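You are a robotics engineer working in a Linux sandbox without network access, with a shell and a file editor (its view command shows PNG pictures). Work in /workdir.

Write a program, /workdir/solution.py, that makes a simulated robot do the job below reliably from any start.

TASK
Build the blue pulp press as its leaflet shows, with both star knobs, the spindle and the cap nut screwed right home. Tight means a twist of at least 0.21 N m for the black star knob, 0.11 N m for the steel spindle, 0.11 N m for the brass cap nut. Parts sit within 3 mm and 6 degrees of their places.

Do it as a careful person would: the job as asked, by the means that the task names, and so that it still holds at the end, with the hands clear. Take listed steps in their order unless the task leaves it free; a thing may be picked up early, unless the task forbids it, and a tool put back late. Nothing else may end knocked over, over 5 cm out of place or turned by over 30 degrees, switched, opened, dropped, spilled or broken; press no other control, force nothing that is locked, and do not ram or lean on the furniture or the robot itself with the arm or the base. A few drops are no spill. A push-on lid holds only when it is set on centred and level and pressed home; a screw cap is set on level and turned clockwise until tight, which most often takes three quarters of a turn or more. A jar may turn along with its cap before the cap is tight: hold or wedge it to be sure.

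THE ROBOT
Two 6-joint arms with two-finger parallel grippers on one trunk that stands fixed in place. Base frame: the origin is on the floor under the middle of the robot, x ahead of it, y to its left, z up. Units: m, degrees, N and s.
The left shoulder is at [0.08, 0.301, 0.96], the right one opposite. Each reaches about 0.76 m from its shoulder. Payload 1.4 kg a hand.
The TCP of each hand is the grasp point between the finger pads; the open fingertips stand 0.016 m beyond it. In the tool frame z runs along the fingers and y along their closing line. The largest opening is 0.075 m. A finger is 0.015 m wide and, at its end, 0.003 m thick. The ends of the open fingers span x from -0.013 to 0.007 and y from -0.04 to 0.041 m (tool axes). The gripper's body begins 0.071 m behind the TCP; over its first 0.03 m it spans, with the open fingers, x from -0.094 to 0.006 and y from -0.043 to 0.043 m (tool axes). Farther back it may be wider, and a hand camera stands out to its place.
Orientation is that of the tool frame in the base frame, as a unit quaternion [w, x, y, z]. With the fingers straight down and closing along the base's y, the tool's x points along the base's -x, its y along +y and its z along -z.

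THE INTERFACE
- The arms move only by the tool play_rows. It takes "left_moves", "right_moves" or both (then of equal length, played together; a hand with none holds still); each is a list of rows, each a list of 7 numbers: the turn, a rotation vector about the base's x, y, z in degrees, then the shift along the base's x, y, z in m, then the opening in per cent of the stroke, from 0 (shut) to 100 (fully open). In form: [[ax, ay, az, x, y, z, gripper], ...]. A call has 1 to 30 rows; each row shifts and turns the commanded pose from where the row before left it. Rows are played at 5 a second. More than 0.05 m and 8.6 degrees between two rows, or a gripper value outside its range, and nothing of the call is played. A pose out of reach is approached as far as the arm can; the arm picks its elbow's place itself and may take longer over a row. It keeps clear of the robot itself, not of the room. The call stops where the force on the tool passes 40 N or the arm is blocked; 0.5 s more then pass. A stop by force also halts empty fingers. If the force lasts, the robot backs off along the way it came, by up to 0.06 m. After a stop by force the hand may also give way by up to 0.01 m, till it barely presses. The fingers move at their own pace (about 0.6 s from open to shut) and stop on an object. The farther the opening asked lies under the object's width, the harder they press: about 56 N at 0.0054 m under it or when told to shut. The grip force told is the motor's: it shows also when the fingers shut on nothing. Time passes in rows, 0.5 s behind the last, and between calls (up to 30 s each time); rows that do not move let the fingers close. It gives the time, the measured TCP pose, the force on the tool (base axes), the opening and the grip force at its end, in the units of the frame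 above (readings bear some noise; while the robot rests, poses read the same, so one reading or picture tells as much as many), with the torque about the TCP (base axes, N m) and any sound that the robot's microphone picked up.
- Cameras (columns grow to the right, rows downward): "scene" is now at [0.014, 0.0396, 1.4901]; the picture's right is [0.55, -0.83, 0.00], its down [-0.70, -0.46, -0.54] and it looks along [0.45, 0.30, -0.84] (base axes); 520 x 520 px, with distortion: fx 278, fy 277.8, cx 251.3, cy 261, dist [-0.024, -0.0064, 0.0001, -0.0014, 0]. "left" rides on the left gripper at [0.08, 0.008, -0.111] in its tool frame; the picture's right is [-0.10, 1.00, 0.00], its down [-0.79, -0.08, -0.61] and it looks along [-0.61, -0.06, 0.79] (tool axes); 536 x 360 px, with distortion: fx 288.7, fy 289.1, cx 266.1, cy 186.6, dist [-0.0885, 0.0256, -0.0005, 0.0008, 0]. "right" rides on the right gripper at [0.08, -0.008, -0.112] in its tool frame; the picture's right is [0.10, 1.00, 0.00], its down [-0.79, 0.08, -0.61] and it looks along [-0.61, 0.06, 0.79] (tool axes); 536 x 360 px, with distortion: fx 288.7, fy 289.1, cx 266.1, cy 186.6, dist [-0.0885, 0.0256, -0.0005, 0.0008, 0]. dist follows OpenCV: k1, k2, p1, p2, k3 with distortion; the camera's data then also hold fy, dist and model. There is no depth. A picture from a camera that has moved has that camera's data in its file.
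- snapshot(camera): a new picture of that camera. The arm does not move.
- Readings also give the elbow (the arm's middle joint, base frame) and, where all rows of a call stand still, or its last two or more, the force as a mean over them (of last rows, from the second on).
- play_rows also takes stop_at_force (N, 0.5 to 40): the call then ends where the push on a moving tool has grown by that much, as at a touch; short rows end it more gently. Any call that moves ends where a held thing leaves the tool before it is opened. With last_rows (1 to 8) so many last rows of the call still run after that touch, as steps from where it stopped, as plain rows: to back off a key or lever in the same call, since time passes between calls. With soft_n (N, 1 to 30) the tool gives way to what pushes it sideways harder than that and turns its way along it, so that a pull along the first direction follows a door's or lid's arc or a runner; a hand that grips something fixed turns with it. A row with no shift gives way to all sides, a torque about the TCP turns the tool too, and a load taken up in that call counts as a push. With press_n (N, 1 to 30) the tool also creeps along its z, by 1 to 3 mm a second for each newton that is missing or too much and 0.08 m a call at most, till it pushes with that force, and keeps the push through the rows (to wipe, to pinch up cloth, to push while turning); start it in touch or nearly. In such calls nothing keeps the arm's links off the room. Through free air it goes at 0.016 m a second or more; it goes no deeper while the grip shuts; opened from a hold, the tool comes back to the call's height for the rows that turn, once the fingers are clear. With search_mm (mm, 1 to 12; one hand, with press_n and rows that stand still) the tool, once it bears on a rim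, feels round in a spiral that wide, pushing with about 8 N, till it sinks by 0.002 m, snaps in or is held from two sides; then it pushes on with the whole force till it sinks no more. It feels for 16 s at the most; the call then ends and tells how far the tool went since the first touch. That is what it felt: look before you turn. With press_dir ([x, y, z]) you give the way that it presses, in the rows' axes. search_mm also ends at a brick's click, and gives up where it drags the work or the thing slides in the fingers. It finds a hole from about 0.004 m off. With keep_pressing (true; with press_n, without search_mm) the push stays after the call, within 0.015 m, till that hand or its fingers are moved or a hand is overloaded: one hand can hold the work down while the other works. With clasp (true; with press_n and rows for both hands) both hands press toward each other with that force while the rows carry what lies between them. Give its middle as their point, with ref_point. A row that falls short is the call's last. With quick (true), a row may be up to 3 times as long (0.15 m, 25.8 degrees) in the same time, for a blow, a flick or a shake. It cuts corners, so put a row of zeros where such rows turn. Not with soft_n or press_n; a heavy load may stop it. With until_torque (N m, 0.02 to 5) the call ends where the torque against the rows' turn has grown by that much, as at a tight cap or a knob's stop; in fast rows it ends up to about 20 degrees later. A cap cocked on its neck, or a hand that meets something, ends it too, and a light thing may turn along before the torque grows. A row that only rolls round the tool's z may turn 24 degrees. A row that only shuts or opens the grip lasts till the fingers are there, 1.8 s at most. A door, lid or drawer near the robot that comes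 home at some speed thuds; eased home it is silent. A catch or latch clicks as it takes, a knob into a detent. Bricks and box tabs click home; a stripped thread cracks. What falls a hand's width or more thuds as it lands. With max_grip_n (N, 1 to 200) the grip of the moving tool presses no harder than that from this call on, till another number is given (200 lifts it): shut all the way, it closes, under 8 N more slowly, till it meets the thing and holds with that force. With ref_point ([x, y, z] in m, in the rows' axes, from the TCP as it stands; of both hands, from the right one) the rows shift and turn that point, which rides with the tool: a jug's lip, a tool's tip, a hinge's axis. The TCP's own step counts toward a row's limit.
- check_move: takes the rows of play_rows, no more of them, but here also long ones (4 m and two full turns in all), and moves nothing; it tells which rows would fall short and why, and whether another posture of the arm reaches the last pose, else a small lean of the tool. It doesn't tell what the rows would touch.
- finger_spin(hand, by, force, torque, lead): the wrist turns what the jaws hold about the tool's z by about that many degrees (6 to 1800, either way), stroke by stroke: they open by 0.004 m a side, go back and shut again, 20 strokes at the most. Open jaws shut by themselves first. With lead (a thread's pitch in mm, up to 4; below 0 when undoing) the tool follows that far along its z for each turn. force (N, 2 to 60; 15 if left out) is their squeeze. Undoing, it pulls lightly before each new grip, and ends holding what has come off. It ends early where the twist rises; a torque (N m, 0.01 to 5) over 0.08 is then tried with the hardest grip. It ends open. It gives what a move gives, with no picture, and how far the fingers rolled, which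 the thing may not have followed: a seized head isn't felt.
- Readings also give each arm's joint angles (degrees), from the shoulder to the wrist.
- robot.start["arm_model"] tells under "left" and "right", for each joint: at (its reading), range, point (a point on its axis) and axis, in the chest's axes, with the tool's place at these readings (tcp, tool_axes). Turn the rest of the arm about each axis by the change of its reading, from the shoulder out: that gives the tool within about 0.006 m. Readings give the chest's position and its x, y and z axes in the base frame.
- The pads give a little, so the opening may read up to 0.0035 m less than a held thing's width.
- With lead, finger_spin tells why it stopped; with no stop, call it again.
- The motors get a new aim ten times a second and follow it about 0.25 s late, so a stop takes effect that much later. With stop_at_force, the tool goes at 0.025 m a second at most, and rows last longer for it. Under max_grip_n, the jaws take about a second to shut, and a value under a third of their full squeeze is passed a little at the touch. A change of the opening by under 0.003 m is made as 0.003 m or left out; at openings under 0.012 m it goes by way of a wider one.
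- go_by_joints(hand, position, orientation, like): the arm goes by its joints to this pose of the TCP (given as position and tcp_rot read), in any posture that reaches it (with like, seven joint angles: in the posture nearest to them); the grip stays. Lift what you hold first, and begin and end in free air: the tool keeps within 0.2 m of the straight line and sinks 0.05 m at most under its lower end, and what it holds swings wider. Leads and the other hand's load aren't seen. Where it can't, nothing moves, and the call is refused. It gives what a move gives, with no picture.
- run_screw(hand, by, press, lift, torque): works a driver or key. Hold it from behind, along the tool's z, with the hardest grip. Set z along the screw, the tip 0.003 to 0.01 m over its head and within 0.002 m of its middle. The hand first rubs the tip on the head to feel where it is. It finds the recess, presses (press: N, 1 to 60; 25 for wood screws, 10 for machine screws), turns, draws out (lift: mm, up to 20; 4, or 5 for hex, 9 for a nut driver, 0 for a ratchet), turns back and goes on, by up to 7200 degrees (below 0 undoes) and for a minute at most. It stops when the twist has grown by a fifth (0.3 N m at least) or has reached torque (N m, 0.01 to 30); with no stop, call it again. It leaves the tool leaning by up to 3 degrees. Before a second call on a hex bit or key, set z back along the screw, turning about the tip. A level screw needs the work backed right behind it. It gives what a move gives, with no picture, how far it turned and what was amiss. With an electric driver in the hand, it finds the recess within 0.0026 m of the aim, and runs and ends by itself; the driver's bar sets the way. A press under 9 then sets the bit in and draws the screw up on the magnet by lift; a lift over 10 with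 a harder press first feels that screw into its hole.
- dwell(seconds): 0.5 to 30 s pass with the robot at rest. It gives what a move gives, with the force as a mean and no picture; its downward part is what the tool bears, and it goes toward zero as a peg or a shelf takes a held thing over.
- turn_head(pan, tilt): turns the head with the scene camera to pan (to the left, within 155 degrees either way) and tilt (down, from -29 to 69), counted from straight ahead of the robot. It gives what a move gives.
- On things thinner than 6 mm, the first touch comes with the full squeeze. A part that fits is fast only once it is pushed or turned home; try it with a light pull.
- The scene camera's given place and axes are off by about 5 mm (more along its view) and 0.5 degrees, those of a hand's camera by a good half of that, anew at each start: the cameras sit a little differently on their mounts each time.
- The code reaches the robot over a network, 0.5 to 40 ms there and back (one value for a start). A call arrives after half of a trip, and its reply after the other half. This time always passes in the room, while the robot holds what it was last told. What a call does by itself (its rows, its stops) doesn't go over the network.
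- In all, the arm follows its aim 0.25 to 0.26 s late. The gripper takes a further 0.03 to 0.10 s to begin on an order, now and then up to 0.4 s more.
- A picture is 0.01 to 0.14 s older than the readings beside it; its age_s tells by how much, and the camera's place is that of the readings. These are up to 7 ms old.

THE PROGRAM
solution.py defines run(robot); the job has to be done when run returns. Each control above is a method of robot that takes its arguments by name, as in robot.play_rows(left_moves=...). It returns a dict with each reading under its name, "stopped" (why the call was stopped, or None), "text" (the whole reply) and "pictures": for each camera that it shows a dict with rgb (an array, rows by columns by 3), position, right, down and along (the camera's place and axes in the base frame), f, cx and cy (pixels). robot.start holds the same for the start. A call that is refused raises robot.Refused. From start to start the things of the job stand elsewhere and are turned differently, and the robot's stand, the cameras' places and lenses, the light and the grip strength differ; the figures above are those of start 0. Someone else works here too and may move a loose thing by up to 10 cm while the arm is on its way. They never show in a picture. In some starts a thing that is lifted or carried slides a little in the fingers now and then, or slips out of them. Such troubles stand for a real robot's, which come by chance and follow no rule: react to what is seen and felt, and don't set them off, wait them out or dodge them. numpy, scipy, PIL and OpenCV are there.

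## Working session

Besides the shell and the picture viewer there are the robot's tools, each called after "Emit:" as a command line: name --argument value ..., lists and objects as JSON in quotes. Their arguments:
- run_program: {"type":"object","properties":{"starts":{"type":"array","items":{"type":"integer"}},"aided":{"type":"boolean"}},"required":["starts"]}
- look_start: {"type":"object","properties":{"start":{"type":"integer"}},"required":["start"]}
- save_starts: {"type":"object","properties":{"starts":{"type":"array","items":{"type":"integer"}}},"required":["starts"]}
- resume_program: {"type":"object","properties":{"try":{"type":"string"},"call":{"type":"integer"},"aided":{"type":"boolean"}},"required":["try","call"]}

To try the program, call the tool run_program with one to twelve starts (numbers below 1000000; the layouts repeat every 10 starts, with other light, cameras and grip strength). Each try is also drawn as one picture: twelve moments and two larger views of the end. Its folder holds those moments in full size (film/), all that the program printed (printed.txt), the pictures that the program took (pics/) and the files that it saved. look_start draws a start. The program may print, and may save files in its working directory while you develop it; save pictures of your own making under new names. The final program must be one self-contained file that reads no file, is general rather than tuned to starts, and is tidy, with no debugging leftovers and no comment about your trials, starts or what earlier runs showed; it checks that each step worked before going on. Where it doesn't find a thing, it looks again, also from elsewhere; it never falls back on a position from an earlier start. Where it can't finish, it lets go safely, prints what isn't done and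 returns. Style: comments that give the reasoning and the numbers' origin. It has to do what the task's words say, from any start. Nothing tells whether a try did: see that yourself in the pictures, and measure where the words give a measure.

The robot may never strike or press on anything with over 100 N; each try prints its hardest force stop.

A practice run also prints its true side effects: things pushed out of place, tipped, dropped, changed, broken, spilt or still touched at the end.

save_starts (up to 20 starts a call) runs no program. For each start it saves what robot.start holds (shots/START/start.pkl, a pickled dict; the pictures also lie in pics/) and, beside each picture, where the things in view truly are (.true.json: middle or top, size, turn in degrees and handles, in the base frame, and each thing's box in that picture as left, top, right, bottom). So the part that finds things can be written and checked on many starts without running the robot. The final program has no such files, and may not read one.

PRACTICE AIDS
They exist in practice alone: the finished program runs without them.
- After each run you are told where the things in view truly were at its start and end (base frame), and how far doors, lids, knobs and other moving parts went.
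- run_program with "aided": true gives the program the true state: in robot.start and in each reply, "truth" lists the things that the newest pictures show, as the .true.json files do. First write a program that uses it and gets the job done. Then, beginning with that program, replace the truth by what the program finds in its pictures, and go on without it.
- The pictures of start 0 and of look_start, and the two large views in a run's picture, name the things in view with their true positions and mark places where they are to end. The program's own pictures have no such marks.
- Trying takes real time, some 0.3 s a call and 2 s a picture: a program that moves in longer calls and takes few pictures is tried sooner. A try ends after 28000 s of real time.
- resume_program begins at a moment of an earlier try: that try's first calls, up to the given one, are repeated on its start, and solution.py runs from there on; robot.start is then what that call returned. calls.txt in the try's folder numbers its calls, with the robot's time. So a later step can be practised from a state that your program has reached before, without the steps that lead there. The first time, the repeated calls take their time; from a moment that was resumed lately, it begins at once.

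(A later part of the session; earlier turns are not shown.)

```bash
cd /workdir && cat src/50_arm.py src/60_room.py
```

```text
# ----------------------------------------------------------------------- moving an arm

class Mishap(Exception):
    """A step went wrong in a way that a fresh attempt may put right."""


class Lost(Mishap):
    """A thing has to be looked for before the next attempt."""

    def __init__(self, thing, why):
        super().__init__(why)
        self.thing = thing


class Arm:
    """One arm, driven joint by joint.

    The robot follows rows of tool poses, but its errors belong to the joints: each reads a
    fixed angle wrong (`offset`) and trails its aim by its friction, and the whole arm sits a
    little askew on the trunk (`stand`). So all motion is planned in true joint angles, and
    the aim leads each moving joint by the lag that it will have.
    """

    PLAY = np.array([0.18, 0.06, 0, 0.03, 0.09, 0.07])      # a link trails its motor by this
    SCATTER = np.array([0.04, 0.1, 0.1, 0.35, 0.25, 0.2])   # of a joint's smallest moves

    def __init__(self, robot, name):
        self.robot, self.name, self.side = robot, name, SIDES[name]
        self.offset, self.held = np.zeros(6), None
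        self.stand = self.usual_stand = np.eye(4)
        self.learnt = np.zeros((2, 6))      # lag beyond the usual, going down and going up
        self.way, self.reading, self.trail = np.ones(6), 0, 0
        self.read(robot.start)
        self.aim, self.asked = self.reading, WIDEST
        self.mount = inverse(self.hand.T) @ camera_pose(robot.start["pictures"][name])

    def read(self, reply):
        w, x, y, z = reply[self.name + "_tcp_rot"]
        T = pose(Rotation.from_quat([x, y, z, w]).as_matrix(), reply[self.name + "_position"])
        before, self.reading = self.reading, joints_for(self.side, T)
        self.trail = np.clip(self.trail + self.reading - before, -self.PLAY, self.PLAY)
        self.opening = max(reply[self.name + "_grip_width"], 0)
        self.renew()

    def renew(self):
        """A new frame for the hand, so that earlier pictures keep theirs."""
        self.q = self.reading + self.offset - self.trail
        self.hand = Frame(self.pose(self.q))
        if self.held:
            self.held.parent = self.hand

    def believe(self):
        """Keeps, for the moves near here, what a picture has shown of the hand's pose."""
        self.stand = self.hand.T @ inverse(tool_pose(self.side, self.q))

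    def pose(self, q):
        return self.stand @ tool_pose(self.side, q)

    def joints(self, T):
        return joints_for(self.side, inverse(self.stand) @ T)

    def balls(self, q, *riders):
        centres, radii = arm_balls(self.side, q, *riders)
        return carried(self.stand, centres), radii

    def leeway(self, q):
        return leeway(q - self.offset)

    def lead(self, q, way, push=np.zeros(6)):
        """Degrees by which the aim must lead joints that move `way` (1, -1, or 0 to rest in
        the middle of their friction). The shoulder's friction grows with the reach. `push`
        is a twist and a force to bear on the work, besides the weight of what is held."""
        T = self.pose(q)
        reach = norm((T[:3, 3] - shoulder(self.side))[:2])
        friction = np.array([0.45, 0.3 + 2.4 * reach, 1.0, 0.8, 0.85, 0.8])
        if self.held:
            weight = np.array([0, 0, PARTS[self.held.name].weight])
            lever = carried(T @ self.held.local, self.held.shape.centre) - T[:3, 3]
            push = push + np.r_[np.cross(lever, weight), weight]
        effort = jacobian(self.side, q).T @ np.r_[push[:3], np.degrees(push[3:])] / STIFFNESS
        learnt = self.learnt.mean(0) + way * (self.learnt[1] - self.learnt[0]) / 2
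        return way * (friction + self.PLAY) + learnt + effort

    def play(self, aims, rest=0, **options):
        """Sends aims (joint angles as read) as rows, split to stay within a row's limits.
        Tells whether the torque that the options may name has ended them."""
        grip, rows = 100 * self.asked / WIDEST, []
        poses = tool_pose(self.side, np.array([self.aim, *aims]))
        for step in gap(poses[:-1], poses[1:]) if len(aims) else ():
            n = 1 + int(max(norm(step[:3]) / 8.55, norm(step[3:]) / 0.049))
            rows += [[*(step / n), grip]] * n
        rows += [[0] * 6 + [grip]] * rest
        calls = -(-len(rows) // 30)
        for i in range(calls):
            part = rows[i * len(rows) // calls:(i + 1) * len(rows) // calls]
            reply = self.robot.play_rows(**{self.name + "_moves": part}, **options)
            self.read(reply)
            if reply["stopped"]:
                self.aim = self.reading
                if "until_torque" in options and any(why in reply["stopped"] for why in ("torque", "left the tool")):
                    return True
                raise Mishap(f"the {self.name} arm {reply['stopped']}")
        if len(aims):
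            self.aim = aims[-1]
        return False

    def aims_along(self, path, push=np.zeros(6)):
        """The aims for a path of true angles. Friction holds a joint best that has under 0.1
        degrees to go in all, if its aim leaves it in peace."""
        aims, reached, way = [], self.q, np.zeros(6)
        for q in path:
            moves = np.abs(q - reached) > np.where((q - reached) * way > 0, 0, 0.1)
            way = np.where(moves, np.sign(q - reached), way)
            reached = np.where(moves, q, reached)
            aims.append(np.where(way, reached - self.offset, self.reading)
                        + self.lead(q, way, push))
        self.way = way
        return aims

    def paced(self, corners, pace):
        """Rows through the corners that start and end gently. At a pace of 1 the fastest
        row takes the hand 35 mm or turns a joint 7 degrees."""
        Q = np.array([self.q, *corners])
        steps = np.diff(Q, axis=0)
        travel = [norm(jacobian(self.side, q + d / 2)[3:] @ d) for q, d in zip(Q, steps)]
        cost = np.maximum(np.array(travel) / 0.035, np.abs(steps).max(1) / 7) / pace + 1e-6
        run = np.r_[0, np.cumsum(cost)]
        rows = np.arange(4 + int(run[-1])) + 0.5
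        done = np.cumsum(np.minimum(np.minimum(rows / 3, rows[::-1] / 4), 1))
        return np.stack([np.interp(run[-1] * done / done[-1], run, q) for q in Q.T], 1)

    def move(self, corners, pace=1.0, free=True, rest=3, push=np.zeros(6), **options):
        """Moves through joint angles. In free air, what is left over teaches the lags."""
        path = self.paced(corners, pace)
        lately = path[-1] - (path[-5] if len(path) > 4 else self.q)
        stopped = self.play(self.aims_along(path, push), rest, **options)
        if free:
            self.learn(path[-1], lately * self.way > 0.4, 0.5)
        return stopped

    def relax(self):
        """Puts the aims in the middle of the joints' friction, where nothing creeps."""
        self.play([self.reading + self.lead(self.q, np.zeros(6))])

    def learn(self, goal, joints, gain):
        miss = np.clip(goal - self.q, -1, 1) * joints
        self.learnt[(self.way > 0).astype(int), np.arange(6)] += gain * miss
        self.learnt = self.learnt.clip(-1.5, 1.5)

    def trim(self, goal, slack, point=np.zeros(3), tries=12):
        """Nudges the tool's `point` to within `slack` (a twist) of its place at the pose
        `goal`. A joint sticks and then jumps, so only those move whose gain outweighs their
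        scatter (which grows by a fifth of the step), and from rest they are first aimed a little short."""
        subsets = np.array(list(itertools.product((False, True), repeat=6)))
        way, short = np.zeros(6), np.zeros(6)
        for tried in range(tries + 1):
            here = self.hand.T @ shift(*point)
            miss = gap(here, goal @ shift(*point)) / slack
            if np.abs(miss).max() < 1 or tried == tries:
                break
            J = jacobian(self.side, self.q, here[:3, 3]) / slack[:, None]
            lever, Js = norm(J.T), J * subsets[:, None]
            Jt = np.swapaxes(Js, 1, 2)
            moves = np.linalg.solve(Jt @ Js + np.diag((0.2 * lever) ** 2), Jt @ miss[:, None])[..., 0]
            cost = (norm(moves @ J.T - miss) ** 2
                    + norm(lever * np.hypot(subsets * self.SCATTER, 0.2 * moves)) ** 2)
            step = moves[1 + cost[1:].argmin()]
            going_on, way = np.sign(step) == way, np.sign(step)
            rested = self.reading + self.lead(self.q, 0.75 * way) + 0.7 * step
            creep = self.aim + way * np.maximum(0.8 * np.abs(step), 0.06 + short)
            before = self.q
            self.play([np.where(going_on & (way != 0), creep, rested)], 2)
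            short = np.where((self.q - before) * way < 0.05, 0.08, 0)
        self.relax()
        return np.abs(miss).max()

    def sunk(self, q, depth, point):
        """The angles q with the shoulder moved so far that the tool's `point` is lower."""
        rate = jacobian(self.side, q, carried(self.pose(q), point))[5, 1]
        return q - [0, depth / rate, 0, 0, 0, 0]

    def sink(self, depth, point):
        """The last millimetres down are left to the shoulder, while friction holds the other
        joints: that way nothing jumps aside."""
        self.move([self.sunk(self.q, depth, point)], 0.05, free=False)

    def line(self, goal):
        """Joint angles along a straight line from here to a tool pose."""
        twist = gap(self.hand.T, goal)
        n = 2 + int(max(norm(twist[3:]) / 0.01, norm(twist[:3]) / 4))
        return self.joints(nudged(self.hand.T, np.outer(np.linspace(0, 1, n)[1:], twist)))

    def rise(self, height, pace=0.3):
        """Straight up, as far as the joints allow."""
        path = self.line(shift(z=height) @ self.hand.T)
        path = path[np.cumprod(self.leeway(path) > -2) > 0]
        if len(path):
            self.move(path, pace, free=False)

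    def grip(self, opening, force=200):
        self.asked = min(opening, WIDEST)
        self.play([], 1, max_grip_n=force)

    def riders(self, opening=None):
        """Balls for the fingers and for what they hold, in the tool's frame."""
        balls = finger_balls(self.opening if opening is None else opening)
        if self.held:
            skin = carried(self.held.local, self.held.shape.skin)
            balls = np.r_[balls, np.c_[skin, np.zeros(len(skin))]]
        return balls


def camera_pose(picture):
    axes = np.array([picture["right"], picture["down"], picture["along"]]).T
    return squared(pose(axes, picture["position"]))


# ------------------------------------------------------------ finding a way through the room

ROOMY = 0.025       # clearance on the way: at speed the hand strays by a good centimetre
PARKED = np.array([0, -35, 100, 80, 90, 0.0])   # folded over the shoulder, out of all views


class Room:
    """What stands where, and how the arms get about between it."""

    def __init__(self, robot):
        self.robot = robot
        self.arms = [Arm(robot, name) for name in SIDES]
        self.head = Frame(camera_pose(robot.start["pictures"]["scene"]))
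        self.things, self.clutter, self.fences = [], None, []
        self.table = 0.74           # a usual table; the first pictures measure it
        self.surveyed = False
        self.dice = np.random.default_rng(0)

    def note(self, *what):
        pass

    def other(self, arm):
        return self.arms[arm is self.arms[0]]

    def look(self, arm=None):
        """A picture from an arm's hand, or else from the head."""
        name = arm.name if arm else "scene"
        picture = self.robot.snapshot(camera=name)["pictures"][name]
        return View(picture, Frame(arm.mount, arm.hand) if arm else self.head,
                    *self.in_the_way(arm))

    def in_the_way(self, looking):
        hands, balls = [TRUNK], [np.zeros((0, 4))]
        for arm in self.arms:
            hands.append(Thing("hand", hand_shape(arm.opening), np.eye(4), arm.hand))
            if arm is not looking:
                centres, radii = arm.balls(arm.q)
                balls.append(np.c_[centres, radii + 3 * MM])
        return hands, np.concatenate(balls)

    def clearance(self, arm, Q, riders, ignore=(), alone=False):
        """The room round the arm at each of the joint angles Q, up to ROOMY."""
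        centres, radii = arm.balls(Q, riders)
        P, r = centres.reshape(-1, 3), np.tile(radii, len(Q))
        # Till the table has been surveyed, anything up to the rods' height may stand on it.
        # After that its height is known better than any thing's place, hence the 4 mm.
        floor = self.table + (-4 * MM if self.surveyed else ROD_TOP * MM)
        room = np.minimum(P[:, 2] - floor - r, ROOMY)
        for thing in self.things + [TRUNK]:
            if thing is not arm.held and thing not in ignore:
                T, shape = thing.T, thing.shape
                near = norm(P - carried(T, shape.centre)) < shape.radius + r + room
                if near.any():
                    room[near] = np.minimum(
                        room[near], shape.distance(carried(inverse(T), P[near])) - r[near])
        for outward, bottles, wall in self.fences:
            out = P @ outward + r
            over = P[:, 2] - r - self.table - 0.1
            room = np.minimum(room, np.minimum(wall - out, np.maximum(bottles - out, over)))
        if self.clutter:
            low = P[:, 2] - r < self.clutter.maxes[2] + ROOMY
            room[low] = np.minimum(room[low], self.clutter.query(
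                P[low], distance_upper_bound=0.08)[0] - r[low] - 5 * MM)
        if not alone:
            # 20 mm more for the other arm, or the robot would take avoiding action itself.
            other = self.other(arm)
            C, R = other.balls(other.q, finger_balls(other.opening)[::3])
            near = (np.abs(P - P.clip(C.min(0), C.max(0))).max(1) < r + 0.09)
            room[near] = np.minimum(room[near], (cdist(P[near], C) - R).min(1) - r[near] - 0.02)
        return room.reshape(len(Q), -1).min(1)

    def route(self, arm, goal, roomy):
        """Corners of a clear path to the joint angles `goal`, or None. Detours are drawn at
        random, upwards and towards the shoulder only: no picture vouches for the far side."""
        riders, ends = arm.riders(), np.array([arm.q, goal])
        tips = arm.pose(ends)[:, :3, 3]
        tight = self.clearance(arm, ends, riders)

        def clear(Q):
            # Near an end in a tight spot, the room has only to grow with the distance.
            away = cdist(arm.pose(Q)[:, :3, 3], tips)
            need = np.minimum((tight - 3 * MM + 12 * roomy * np.maximum(away - 0.03, 0)).min(1), roomy - MM)
            return self.clearance(arm, Q, riders) >= need

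        def passable(a, b):
            n = 3 + int(np.abs(b - a) @ [0.5, 0.5, 0.4, 0.25, 0.2, 0.15] / 0.7)
            Q = np.linspace(a, b, n)
            return clear(Q[2::5]).all() and clear(Q).all()

        def shortest(Q):
            Q = np.r_[ends, Q]
            length, checked = cdist(*[Q * [1, 1, 0.8, 0.5, 0.4, 0.3]] * 2) + 3, set()
            while (before := dijkstra(length, indices=0, return_predecessors=True)[1])[1] >= 0:
                nodes = [1]
                while nodes[0] != 0:
                    nodes.insert(0, before[nodes[0]])
                for a, b in zip(nodes, nodes[1:]):
                    if (a, b) not in checked and not passable(Q[a], Q[b]):
                        length[a, b] = length[b, a] = np.inf
                        break
                    checked.add((a, b))
                else:
                    return list(Q[nodes[1:]])
            return None

        if passable(*ends):
            return [goal]
        n = 400
        T = arm.pose(ends[0] + self.dice.uniform(-0.6, 1.6, (n, 1)).clip(0, 1) * (ends[1] - ends[0]))
        swing = turn("z", bearing(T[:, :3, 3] - shoulder(arm.side)))[:, :3, :3]
        step = self.dice.uniform([-1, -0.4, -0.1], [0.1, 0.4, 1], (n, 3))
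        step *= self.dice.uniform(0.03, 0.3, (n, 1))
        T[:, :3, 3] += (swing @ step[..., None])[..., 0]
        over_ends = shift(z=np.array([0.03, 0.06, 0.1, 0.14, 0.18]))[:, None] @ arm.pose(ends)
        Q = arm.joints(np.r_[over_ends.reshape(-1, 4, 4), T])
        Q = Q[arm.leeway(Q) > 4]
        Q = Q[clear(Q)]
        folded = [PARKED + [q[0], 0, 0, 0, 0, 0] for q in ends]
        return shortest(Q[:24]) or shortest(np.r_[Q[:60], folded])

    def travel(self, arm, goal, insist=True):
        """Goes to the joint angles `goal`, the slower the less room there is. Tells whether
        there was a way."""
        arm.stand = arm.usual_stand
        arm.renew()
        corners = arm.leeway(goal) > 0 and self.route(arm, goal, ROOMY)
        if not corners and insist and self.park(self.other(arm)):
            corners = self.route(arm, goal, ROOMY)
        if not corners and (insist or goal is PARKED):
            corners = arm.leeway(goal) > -2 and self.route(arm, goal, ROOMY / 2)
        if not corners and insist:
            raise Mishap(f"no clear way for the {arm.name} arm")
        for corner in corners or ():
            Q = np.linspace(arm.q, corner, 13)[1:]
            pace = np.clip(self.clearance(arm, Q, arm.riders()) / ROOMY, 0.3, 0.7 if arm.held else 1)
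            last = corner is corners[-1] and goal is not PARKED
            arm.move(Q, pace, free=last, rest=3 * last)
        return bool(corners)

    def park(self, arm):
        """Folds an arm away; tells whether it moved."""
        return np.abs(arm.q - PARKED).max() > 5 and self.travel(arm, PARKED, insist=False)

    def vantages(self, arm, target, near, far, n=12000):
        """Random clear joint angles from which the hand's camera faces a point, with the
        cameras' poses. The point lies above the fingertips in the picture, or between them."""
        draw = lambda low, high: self.dice.uniform(low, high, n)
        heading = bearing(target - shoulder(arm.side)) + draw(-80, 80)
        T = (turn("z", heading) @ turn("y", -draw(-20, 65)) @ turn("x", draw(-15, 15)) @ DOWN)
        up = draw(-0.1, 0.45)
        ray = unit(np.c_[draw(-1, 1) * np.where(up > 0.25, 0.35, 0.08), -up, np.ones(n)])
        T[:, :3, 3] = target - (T @ arm.mount @ shift(*(ray.T * draw(near, far))))[:, :3, 3]
        Q = arm.joints(T)
        Q = Q[(arm.leeway(Q) > 6) & (Q[:, 1] > PARKED[1] - 10)][:400]
        Q = Q[self.clearance(arm, Q, arm.riders()) >= ROOMY - MM] if len(Q) else Q
        return Q, arm.pose(Q) @ arm.mount

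    def share_in_view(self, arm, cameras, P):
        """For each pose of a hand's camera, the share of the points that it would show past
        its own fingers. The picture spans 40 degrees to each side and 30 upwards."""
        C = carried(inverse(cameras), P).reshape(-1, 3)
        shown = (np.abs(C[:, :2]) < C[:, 2:] * [0.85, 0.58]).all(1)
        shown[shown] = ~hand_shape(arm.opening).hides(carried(arm.mount, C[shown]), arm.mount[:3, 3])
        return shown.reshape(len(cameras), -1).mean(1)
```

```bash
cd /workdir && cat src/70_survey.py src/75_planning.py
```

```text
# ------------------------------------------------------ getting to know robot and table

class Survey(Room):
    """Finds the base, measures the robot's own errors against it, then finds the parts."""

    def find_base(self):
        pan, tilt = self.robot.start["head pan, tilt"]
        for more in (0, 25, -25):
            if more:
                self.robot.turn_head(pan=pan + more, tilt=tilt)
            view = self.look()
            chart = Chart([view], shift(0.48, 0, self.table), (0.8, 1.4))
            for T in chart.candidates("base", np.eye(4), range(-180, 180, 5), 3):
                base = Thing("base", SHAPES["base"], T)
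                found = fit([view], [base], [base], {base: spread((0, 0, 3), (5, 5, 10))},
                            (4, 3, 3, 2, 2))[0]
                if found[base] > 0.5 and chart.colour_share(base, []) > 0.6:
                    self.base, self.things, self.table = base, [base], T[2, 3]
                    self.guess = base.T
                    self.fence_in(carried(base.T, [[-0.35, 0, 0], [0.35, 0, 0]]))
                    return view
        raise Mishap("the base is nowhere to be seen")

    def fence_in(self, P):
        """Only the room between the parts and the arms is known to be free. To the sides of
        it there may be bottles (0.1 m high), and farther out a wall."""
        self.fences = []
        for outward in np.outer((-1, 1), self.base.T[:3, 0]):
            parts = (P @ outward).max()
            parked = [arm.balls(PARKED, finger_balls(WIDEST)) for arm in self.arms]
            arms = max((centres @ outward + radii).max() for centres, radii in parked)
            self.fences.append((outward, parts + 0.07, max(parts + 0.11, arms + 0.04)))

    def fit_mount(self, arm, views):
        """The camera's true place on the hand, from where its pictures show the fingers."""
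        camera, copies = Frame(arm.mount), [copy.copy(view) for view in views]
        for view in copies:
            view.camera, view.hands, view.balls = camera, [], view.balls[:0]
        fingers = Thing("fingers", finger_outlines(arm.side, arm.opening), np.eye(4))
        fit(copies, [fingers], [], {camera: spread(0.3, 4)}, (16, 16, 12, 12, 8, 8, 5, 5, 3, 2, 2))
        arm.mount = camera.T
        for view in views:
            seen_from = view.camera.T
            view.camera.local = arm.mount
            view.camera.parent.T = seen_from @ inverse(arm.mount)

    def sight_base(self, arm, visited):
        """Takes a picture of the whole base from a posture unlike those visited, and finds
        from it where the hand truly is. The readings may be 6 degrees off at first."""
        centre = carried(self.base.T, [0, -0.02, 0.04])
        Q, cameras = self.vantages(arm, centre, 0.22, 0.55)
        distance = norm(cameras[:, :3, 3] - centre)
        merit = self.share_in_view(arm, cameras, carried(self.base.T, self.base.shape.skin[::9]))
        merit = merit ** 3 / distance ** 2
        if visited:
            merit *= cdist(Q * [2, 1, 1, 1, 1, 0.5], np.array(visited) * [2, 1, 1, 1, 1, 0.5]).min(1)
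        self.travel(arm, Q[merit.argmax()])
        view, hand = self.look(arm), arm.hand
        right, down, along = view.camera.T[:3, :3].T
        eye, aim = view.eye - hand.T[:3, 3], centre - hand.T[:3, 3]
        for step, n in ((0.5, 12), (0.3, 3)):
            hunt([view], [self.base], self.things, hand, twist_grid(
                (turning(right, step, eye), n), (turning(down, step, eye), n),
                (turning(unit(aim - eye), 3 * step, eye), 2)))
        found, _, doubt = fit([view], [self.base], self.things, {hand: spread(2, 12)})
        return view, found[self.base], doubt[hand]

    def solve_offsets(self, sightings):
        """The arms' errors and the base's pose that explain all sightings of the base best.
        The sizes expected of them were measured against the level table; flexing leaves
        about 0.6 mm and 0.15 degrees that none of them explains."""
        taken = [(self.arms.index(arm), angles, inverse(self.base.T) @ view.camera.parent.T,
                  np.linalg.inv(np.linalg.cholesky(doubt + spread(0.15, 0.6) ** 2)))
                 for arm, angles, view, doubt in sightings]

        def errors(x):
            offsets = x[:12].reshape(2, 6) * [1.3, 0.8, 0.8, 1.8, 1.8, 1.8]
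            askew = x[12:24].reshape(2, 6) @ spread((0.4, 0.4, 0), (6, 6, 2)) - [0, 1.1, 0, 0, 0, 0]
            seats = [shift(*shoulder(arm.side)) for arm in self.arms]
            stands = [nudged(T, twist) @ inverse(T) for T, twist in zip(seats, askew)]
            return offsets, stands, nudged(self.guess, spread((0, 0, 1), (10, 10, 8))[:, 2:] @ x[24:])

        def misfit(x):
            offsets, stands, base = errors(x)
            return np.concatenate([x] + [
                weight @ gap(base @ seen, stands[i] @ tool_pose(self.arms[i].side, angles + offsets[i]))
                for i, angles, seen, weight in taken])

        x = least_squares(misfit, np.zeros(28), loss="soft_l1", f_scale=2).x
        offsets, stands, self.base.T = errors(x)
        self.table = self.base.T[2, 3]
        for (_, _, view, _), (_, _, seen, _) in zip(sightings, taken):
            view.camera.parent.T = self.base.T @ seen
        for arm, offset, stand in zip(self.arms, offsets, stands):
            arm.offset, arm.stand, arm.usual_stand = offset, stand, stand
            arm.renew()
        return misfit(x)

    def calibrate(self):
        """Six good sightings for each arm; returns their pictures."""
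        sightings = []
        for arm in self.arms:
            visited, views = [], []
            while len(views) < 6:
                if len(visited) == 12:
                    raise Mishap(f"the {arm.name} hand gets no clear picture of the base")
                view, found, doubt = self.sight_base(arm, visited)
                visited.append(arm.q)
                if found > 0.5:
                    views.append(view)
                    sightings.append((arm, arm.q - arm.offset, view, doubt))
                    self.fit_mount(arm, views)
                    self.solve_offsets(sightings)
            self.park(arm)
        return [view for _, _, view, _ in sightings]

    def glance(self, point, span=0.12, earlier=()):
        """A picture of the table for `span` round a point, from as near and as steeply above
        as the nearer arm gets, and from elsewhere than the `earlier` pictures."""
        arm = min(self.arms, key=lambda a: norm(shoulder(a.side) - point))
        self.park(self.other(arm))
        arm.asked = WIDEST
        Q, cameras = self.vantages(arm, point, 0.09 + 1.3 * span, 0.5, 30000)
        if len(Q) == 0:
            raise Mishap(f"the {arm.name} hand gets no view of the table")
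        x, y = grid(*[np.linspace(-span, span, 7)] * 2)
        P, eyes = point + np.c_[x, y, 0 * x + 0.01], cameras[:, :3, 3]
        merit = self.share_in_view(arm, cameras, P) ** 2 * (eyes - point)[:, 2] / norm(eyes - point) ** 3
        for view in earlier:
            merit *= np.minimum(norm(unit(eyes - point) - unit(view.eye - point)), 0.6)
        best = np.argsort(-merit)[:30]
        merit = [merit[k] * in_sight(P, eyes[k], self.things, np.zeros((0, 4))).mean() ** 2 for k in best]
        self.travel(arm, Q[best[np.argmax(merit)]])
        return self.place_view(self.look(arm))

    def find_leaflet(self, views):
        """The board that carries the leaflet leans behind the press. Its drawings would pass
        for parts, and the hands must stay off it."""
        board = Thing("leaflet", SHAPES["leaflet"], self.base.T @ shift(y=0.2))
        known, back = [self.base, board], self.base.T[:3, 1]
        hunt(views, [board], known, board, twist_grid((sliding(back, 3), 30), (turning(UP, 0.7), 25)))
        hunt(views, [board], known, board,
             twist_grid((sliding(board.T[:3, 0], 2), 100), (sliding(back, 2), 2)))
        if fit(views, [board], known, {board: spread((0, 0, 1), (5, 5, 0))}, (4, 3, 2))[0][board] > 0.5:
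            self.things.append(board)

    def likeness(self, thing, views):
        """Lays a thing on the pictures that show it best; tells how well it fits them."""
        known = [t for t in self.things if t is not thing] + [thing]
        best = sorted(views, key=lambda v: -v.edges(thing, known)[3].sum())[:5]
        found, in_view, _ = fit(best, [thing], known, {thing: spread((0, 0, 8), (4, 4, 0))},
                                (4, 3, 2, 2))
        return found[thing] * (in_view[thing] > 15)

    def named(self, name):
        return [t for t in self.things if t.name == name]

    def vacant(self, thing):
        """Whether a thing could lie there: in front of the leaflet, and not inside another."""
        behind = any(carried(inverse(t.T), thing.T[:3, 3])[1] > 0.02 for t in self.named("leaflet"))
        return not behind and not any(overlap(thing, other) for other in self.things)

    def spot(self, name, chart):
        """The part that a chart shows, or None. Where the part truly is, at least 0.43 of
        its edges were found in trials; chance matches stayed below that."""
        if name == "spindle":
            return self.spot_spindle(chart)
        guesses = [Thing(name, SHAPES[name], T)
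                   for T in chart.candidates(name, np.eye(4), YAWS.get(name, [0]), 12)]
        matches = [(0.425, None)]
        for thing in list(filter(self.vacant, guesses))[:4]:
            merit = self.likeness(thing, chart.views) * min(chart.colour_share(thing, self.things) / 0.5, 1)
            matches += [(merit, thing)] * self.vacant(thing)
        self.note("spot", name, [m for m, _ in matches[1:]])
        return max(matches, key=lambda match: match[0])[1]

    def match_spindle(self, views, point, reach):
        """The spindle's best pose within `reach` mm of a point on the table, and its merit.
        It may lie on the table or on the holder's plate, or stand in the holder's socket."""
        x, y = grid(*[np.arange(-reach, reach + 1, 2) * MM] * 2)
        moves, poses = np.c_[x, y, 0 * x], shift(*point) @ turn("z", np.arange(0, 360, 6)) @ LYING
        for holder in self.named("holder"):
            on_plate = holder.shape.distance(carried(inverse(holder.T), point + moves + 3 * MM * UP)) < 0
            moves[on_plate, 2] = 7.5 * MM
        matches = []
        for poses, moves in [(poses, moves)] + [
                ([t.T @ at(y=52, z=10)], np.zeros((1, 3))) for t in self.named("holder")]:
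            merits = sum(spindle_merits(view, self.things, poses, moves) for view in views)
            i, j = np.unravel_index(merits.argmax(), merits.shape)
            matches.append((merits[i, j], Thing("spindle", SHAPES["spindle"], shift(*moves[j]) @ poses[i])))
        return max(matches, key=lambda match: match[0])

    def spot_spindle(self, chart):
        """From afar it is no more than a glint: so the hand goes for a close look at each."""
        places = [T @ inverse(LYING) for T in chart.candidates("spindle", LYING, range(0, 180, 6), 12)
                  if self.vacant(Thing("spindle", SHAPES["spindle"], T))]
        points, seen, best = [T[:3, 3] for T in places], [], (8, None)
        points.sort(key=lambda p: norm(p - self.base.T[:3, 3]) > 0.36)      # bottles glint, too
        for point in points[:6] + [carried(t.T, [0, 0.052, 0]) for t in self.named("holder")]:
            if best[0] < 45 and all(norm(point - p) > 0.03 for p in seen):
                seen.append(point)
                views = [self.glance(point, 0.06)]
                merit, thing = self.match_spindle(views, point, 36)
                if merit > 5:
                    views.append(self.glance(spot_under(thing, self.table), 0.05, views))
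                    merit, thing = self.match_spindle(views, point, 36)
                    fit(views, [thing], self.things + [thing], {thing: spread((0, 0, 3), (2, 2, 0))}, (4, 3, 2))
                self.note("spindle", views, [thing], merit)
                if merit > best[0] and not any(overlap(thing, t) for t in self.things if t.name != "holder"):
                    best = merit, thing
        return best[1]

    def chart(self, views, origin, size, boldly=False):
        """What is known is left out of the pictures. But the spindle may lie on the holder,
        and a part that is still missing may stand in front of the leaflet's drawings."""
        kept = ("holder", "leaflet") if boldly else ("holder",)
        return Chart(views, origin, size, [t for t in self.things if t.name not in kept])

    def find_clutter(self, views):
        """Other things on the table: where all pictures see a colour that no known part has."""
        chart = Chart(views, self.base.T, (1.3, 0.5), self.things)
        solid, points = True, [np.array([[0, 0, 0.0]])]
        for z in range(8, 140, 16):
            solid = solid & (chart.layer(z, "vivid").real > 0.8)
            i, j = np.nonzero(cv2.erode(np.uint8(solid), np.ones((3, 3)))[::2, ::2])
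            points += [chart.place(2 * i, 2 * j, (z + more) * MM)[:, :3, 3] for more in (0, 16)]
        self.clutter = cKDTree(np.concatenate(points))

    def place_view(self, view):
        """Corrects a hand's picture by the things that are known."""
        known = [t for t in self.things if t.name not in ("leaflet", "spindle")]
        if known:
            hand, (right, down, _) = view.camera.parent, view.camera.T[:3, :3].T
            hunt([view], known, self.things, hand, twist_grid((sliding(right, 1.2), 5), (sliding(down, 1.2), 5)))
            fit([view], known, self.things, {hand: spread(0.4, 3)}, (6, 4, 3, 2))
        return view

    def overview(self, earlier=()):
        """Pictures of the table on both sides of the press, and behind it if it's not the
        first time."""
        places = [(x, y) for x in (-0.25, 0.27) for y in (-0.1, 0.1)]
        if earlier:
            places = (places + [(-0.06, 0.1), (0.06, 0.1)]) + self.dice.uniform(-0.04, 0.04, (6, 2))
        return [self.glance(carried(self.base.T, [x, y, 0]), earlier=earlier[-6:]) for x, y in places]

    def find_again(self, thing):
        """Looks for a thing that has been moved or dropped: round its last place from two
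        sides, then all over the table."""
        group = [t for t in self.things if thing in t.chain()]
        last, views = spot_under(thing, self.table), []
        self.things = [t for t in self.things if t not in group]
        try:
            for attempt in range(4):
                wide = attempt > 1
                views += self.overview(views) if wide else [self.glance(last, earlier=views)]
                region = (self.base.T, TABLE) if wide else (shift(*last), (0.34, 0.34))
                for boldly in (False, True):
                    found = self.spot(thing.name, self.chart(views, *region, boldly))
                    self.note("again", views[-1:], [found or thing], bool(found))
                    if found:
                        thing.parent, thing.local = None, found.T
                        self.extent = np.r_[self.extent, [thing.T[:3, 3]]]
                        self.fence_in(self.extent)
                        return
            raise Mishap(f"the {thing.name} is nowhere to be seen")
        finally:
            self.things += group

    def survey(self):
        for arm in self.arms:
            self.park(arm)
        views = [self.find_base()] + self.calibrate()
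        fit(views[:1], [self.base], self.things, {self.head: spread(0.5, 5)})
        views += self.overview()
        self.find_leaflet(views)
        for attempt in range(6):
            # Each round leaves out what the ones before have found: the faintest parts come last.
            for names in (("yoke", "holder", "ram", "wheel", "knob", "nut", "dish", "basket", "disc"),
                          ("cup", "pillar")):
                chart = self.chart(views, self.base.T, TABLE, boldly=attempt % 2)
                for name in names:
                    for _ in range(self.lacking(name)):
                        self.things += filter(None, [self.spot(name, chart)])
            if not any(self.lacking(name) for name in PARTS if name != "spindle"):
                break
            if attempt % 2:
                views += self.overview(views)
        self.find_clutter(views)
        for attempt in range(3):
            if self.lacking("spindle"):
                views += self.overview(views) if attempt else []
                self.things += filter(None, [self.spot("spindle", self.chart(views, self.base.T, TABLE))])
        self.stake_out()
        return views

    def lacking(self, name):
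        return (len(PARTS[name].seats) if name in PARTS else 1) - len(self.named(name))

    def stake_out(self):
        """Between the parts' places there is sure to be table to put things down on."""
        self.extent = np.array([t.T[:3, 3] for t in self.things if t.name != "leaflet"])
        x, y = grid(*[np.arange(-0.5, 0.5, 0.01)] * 2)
        P, sides = carried(self.base.T, np.c_[x, y, 0 * x]), ConvexHull(self.extent[:, :2]).equations
        self.bench = P[(P[:, :2] @ sides[:, :2].T + sides[:, 2]).max(1) < 0]
        self.fence_in(self.extent)
        self.surveyed = True


UP = np.array([0, 0, 1.0])
LYING = at(z=14.5) @ turn("y", 90) @ at(z=-45)      # the spindle, balanced on its collar
YAWS = dict(knob=range(0, 72, 12), dish=range(0, 360, 10), yoke=range(0, 180, 5),
            holder=range(0, 360, 5), base=range(0, 360, 5))
TABLE = (0.9, 0.48)     # the region round the press that is searched for parts


def spot_under(thing, table):
    return np.r_[carried(thing.T, thing.shape.centre)[:2], table]


def overlap(a, b):
    inside = b.shape.distance(carried(inverse(b.T) @ a.T, a.shape.skin)) < -1 * MM
    apart = norm(carried(a.T, a.shape.centre) - carried(b.T, b.shape.centre))
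    return inside.mean() > 0.1 or (apart < 15 * MM and "holder" not in (a.name, b.name))


# -------------------------------------------------------------------- choosing the grasps
# The press stands too far off for fingers that point straight down. So the hand is tilted
# about its closing line: the pads stay upright, and a part stays as level as it was taken.

PINCH = np.array([0, 0, 8 * MM])    # where the pads hold a part, in the tool's frame
SPINS = np.arange(0.0, 360, 7.5)


class Grasp(NamedTuple):
    unspun: np.ndarray      # the tool's pose in the part's frame
    width: float

    def tool(self, spin):
        return turn("z", spin) @ self.unspun

    def gape(self, spare):
        return min(self.width + spare, WIDEST)


@functools.cache
def grasps(name):
    """All ways to hold a part, and a table over them and the spins about the part's axis
    of how good they are: 0 where the hand would meet the part short of its pads."""
    part, pinch = PARTS[name], shift(*-PINCH)
    found = [Grasp(at(z=part.pinch) @ turn("y", -tilt) @ DOWN @ pinch, part.width * MM)
             for tilt in range(-180, 180, 5)]
    if name == "spindle":
        # Where it lies across the reach, the fingertips take its collar by the two faces.
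        found += [Grasp(at(16, z=45) @ turn("y", -90) @ turn("z", roll) @ pinch, 16 * MM)
                  for roll in (90, -90)]
    good = np.zeros((len(found), len(SPINS)))
    for row, grasp in zip(good, found):
        balls = np.r_[finger_balls(grasp.width + 4 * MM), body_balls(1)[3]]
        P = carried(grasp.tool(SPINS), balls[:, :3]).reshape(-1, 3)
        row[:] = (SHAPES[name].distance(P).reshape(len(SPINS), -1) > balls[:, 3]).all(1)
    return found, good


class Carry(NamedTuple):
    """One pick and place: the spins are about the part's axis, at its start and its goal."""
    arm: Arm
    grasp: Grasp
    spin: float
    spin_there: float
    origin: np.ndarray      # where the part is taken from
    stop: np.ndarray        # a resting place on the way, or None for the part's seat


class Planner(Survey):

    setbacks = 0        # with each one the choice gets more random, so as not to repeat it

    def ease(self, arm, tools, opening, rises, thing):
        """How comfortably an arm reaches tool poses, and those `rises` above them: 0 where
        it can't, and 1 with 15 degrees to each joint's limit and 8 mm round the hand."""
        Q = arm.joints(shift(z=np.array(rises))[:, None] @ tools)
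        ease = np.clip((arm.leeway(Q).min(0) - 2) / 13, 0, 1)
        for q in Q:
            if ease.any():
                room = self.clearance(arm, q[ease > 0], finger_balls(opening), [thing], alone=True)
                ease[ease > 0] = np.minimum(ease[ease > 0], np.clip((room - MM) / (7 * MM), 0, 1))
        return ease

    def holds(self, thing, T, rise=0.05, spare=0.018):
        """The ease of a part's grasps at the pose T: a table over arms, grasps and spins."""
        found, good = grasps(thing.name)
        tools = T @ np.array([grasp.tool(SPINS) for grasp in found])
        # A tilt of 25 degrees reaches well and leaves the camera a good view. Pads that lean
        # by over 30 degrees can't get round a lying part.
        good = good * (1 - (155 - lean(tools)) ** 2 / 8000) * (lean(tools) > 105)
        good *= np.abs(tools[..., 2, 1]) < 0.5
        table = np.zeros((len(self.arms),) + good.shape)
        for ease, arm in zip(table, self.arms):
            for width in {grasp.width for grasp in found}:
                chosen = (good > 0) & np.array([[grasp.width == width] for grasp in found])
                ease[chosen] = good[chosen] * self.ease(
                    arm, tools[chosen], min(width + spare, WIDEST), (0, rise / 2, rise), thing)
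        return table * self.dice.uniform(1 - min(0.25 * self.setbacks, 0.8), 1, table.shape[:2] + (1,))

    def resting_places(self, thing):
        """Poses in which a part could be put down for a new grasp: among the places where
        the parts first lay, the free one that is handiest for each arm, and for both."""
        P = self.bench
        room = np.min([t.shape.distance(carried(inverse(t.T), P + [0, 0, 5 * MM]))
                       for t in self.things if t is not thing], 0) - thing.shape.radius
        away = np.array([norm((P - shoulder(arm.side))[:, :2]) for arm in self.arms])
        rest = LYING if thing.name == "spindle" else np.eye(4)
        yaws = np.arange(0.0, 360, 30) if thing.name in ("spindle", "dish", "yoke") else np.zeros(1)
        places = []
        for distance in (*away, away.max(0)):
            merit = np.minimum(room, 0.07) - 0.5 * np.abs(distance - 0.35) - 9 * (room < 0.012)
            if merit.max() > -1:
                places += list(shift(*P[merit.argmax()]) @ turn("z", yaws) @ rest)
        return places

    def plan(self, thing, seat, begun=None):
        """The next carry towards a part's seat, or None if no hand gets at the part. A carry
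        that was `begun` and went wrong is given a new end on the table."""
        part, found = PARTS[thing.name], grasps(thing.name)[0]
        period = len(SPINS) // part.turns if part.turns else 1

        def kept(table):
            # A part keeps its grasp through a carry, but for the spins that look alike.
            return neighbourly(table).reshape(-1, len(SPINS) // period, period)

        def link(a, b):
            return np.sqrt(a.max(1) * b.max(1))

        start = kept(self.holds(thing, thing.T))
        goal, stop = kept(self.holds(thing, seat.T, part.entry * MM + 0.03, 0.008)), None
        direct = link(start, goal).max()
        if begun:
            held = np.zeros((len(self.arms), len(found), len(SPINS)))
            held[self.arms.index(begun.arm), [g is begun.grasp for g in found], SPINS == begun.spin] = 1
            start, direct = kept(held), -1
        if direct < 0.45 and start.any():
            places = self.resting_places(thing) + ([begun.origin] if begun else [])
            tables = [kept(self.holds(thing, T)) for T in places]
            onward = [link(a, goal).max() for a in tables]
            onward = [max(onward[i], *[0.6 * min(link(a, b).max(), more) for b, more in zip(tables, onward)])
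                      for i, a in enumerate(tables)]
            merit = [0.6 * np.sqrt(link(start, a).max() * more) for a, more in zip(tables, onward)]
            self.note("staging", direct, max(merit, default=0), max(onward, default=0))
            if max(merit, default=0) > direct:
                goal, stop = tables[np.argmax(merit)], places[np.argmax(merit)]
        merit = link(start, goal)
        if not merit.any():
            return None
        row, column = np.unravel_index(merit.argmax(), merit.shape)
        spins = [SPINS[table[row, :, column].argmax() * period + column] for table in (start, goal)]
        self.note("plan", thing.name, merit.max(), row // len(found), row % len(found) * 5 - 180, *spins, stop is None)
        return Carry(self.arms[row // len(found)], found[row % len(found)], *spins,
                     begun.origin if begun else thing.T, stop)

    def plan_strokes(self, thing, seat):
        """The arm, the grasp and the run of spins that turn a part best. A long stroke saves
        regrips, but its ends must not be awkward."""
        table = self.holds(thing, seat.T, PARTS[thing.name].thread * MM + 0.03, 0.012)
        worst, best = table, (0,)
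        for n in range(1, 19):
            worst = np.minimum(worst, np.roll(table, n, -1))
            merit = np.minimum(worst, 0.55) * n / (n + 4) + 0.05 * worst
            if merit.max() > best[0]:
                best = (merit.max(), n, *np.unravel_index(merit.argmax(), merit.shape))
        if not best[0]:
            raise Mishap(f"no hand can turn the {thing.name}")
        _, n, side, row, first = best
        self.note("strokes", thing.name, best[0], side, row * 5 - 180, SPINS[first], n * 7.5)
        return self.arms[side], grasps(thing.name)[0][row], SPINS[first] - SPINS[:n + 1]


def neighbourly(ease):
    """Prefers the middle of a range of good spins."""
    return np.where(ease > 0, 0.6 * ease + 0.4 * np.mean(
        [np.roll(ease, k, -1) for k in range(-4, 5)], 0), 0)
```

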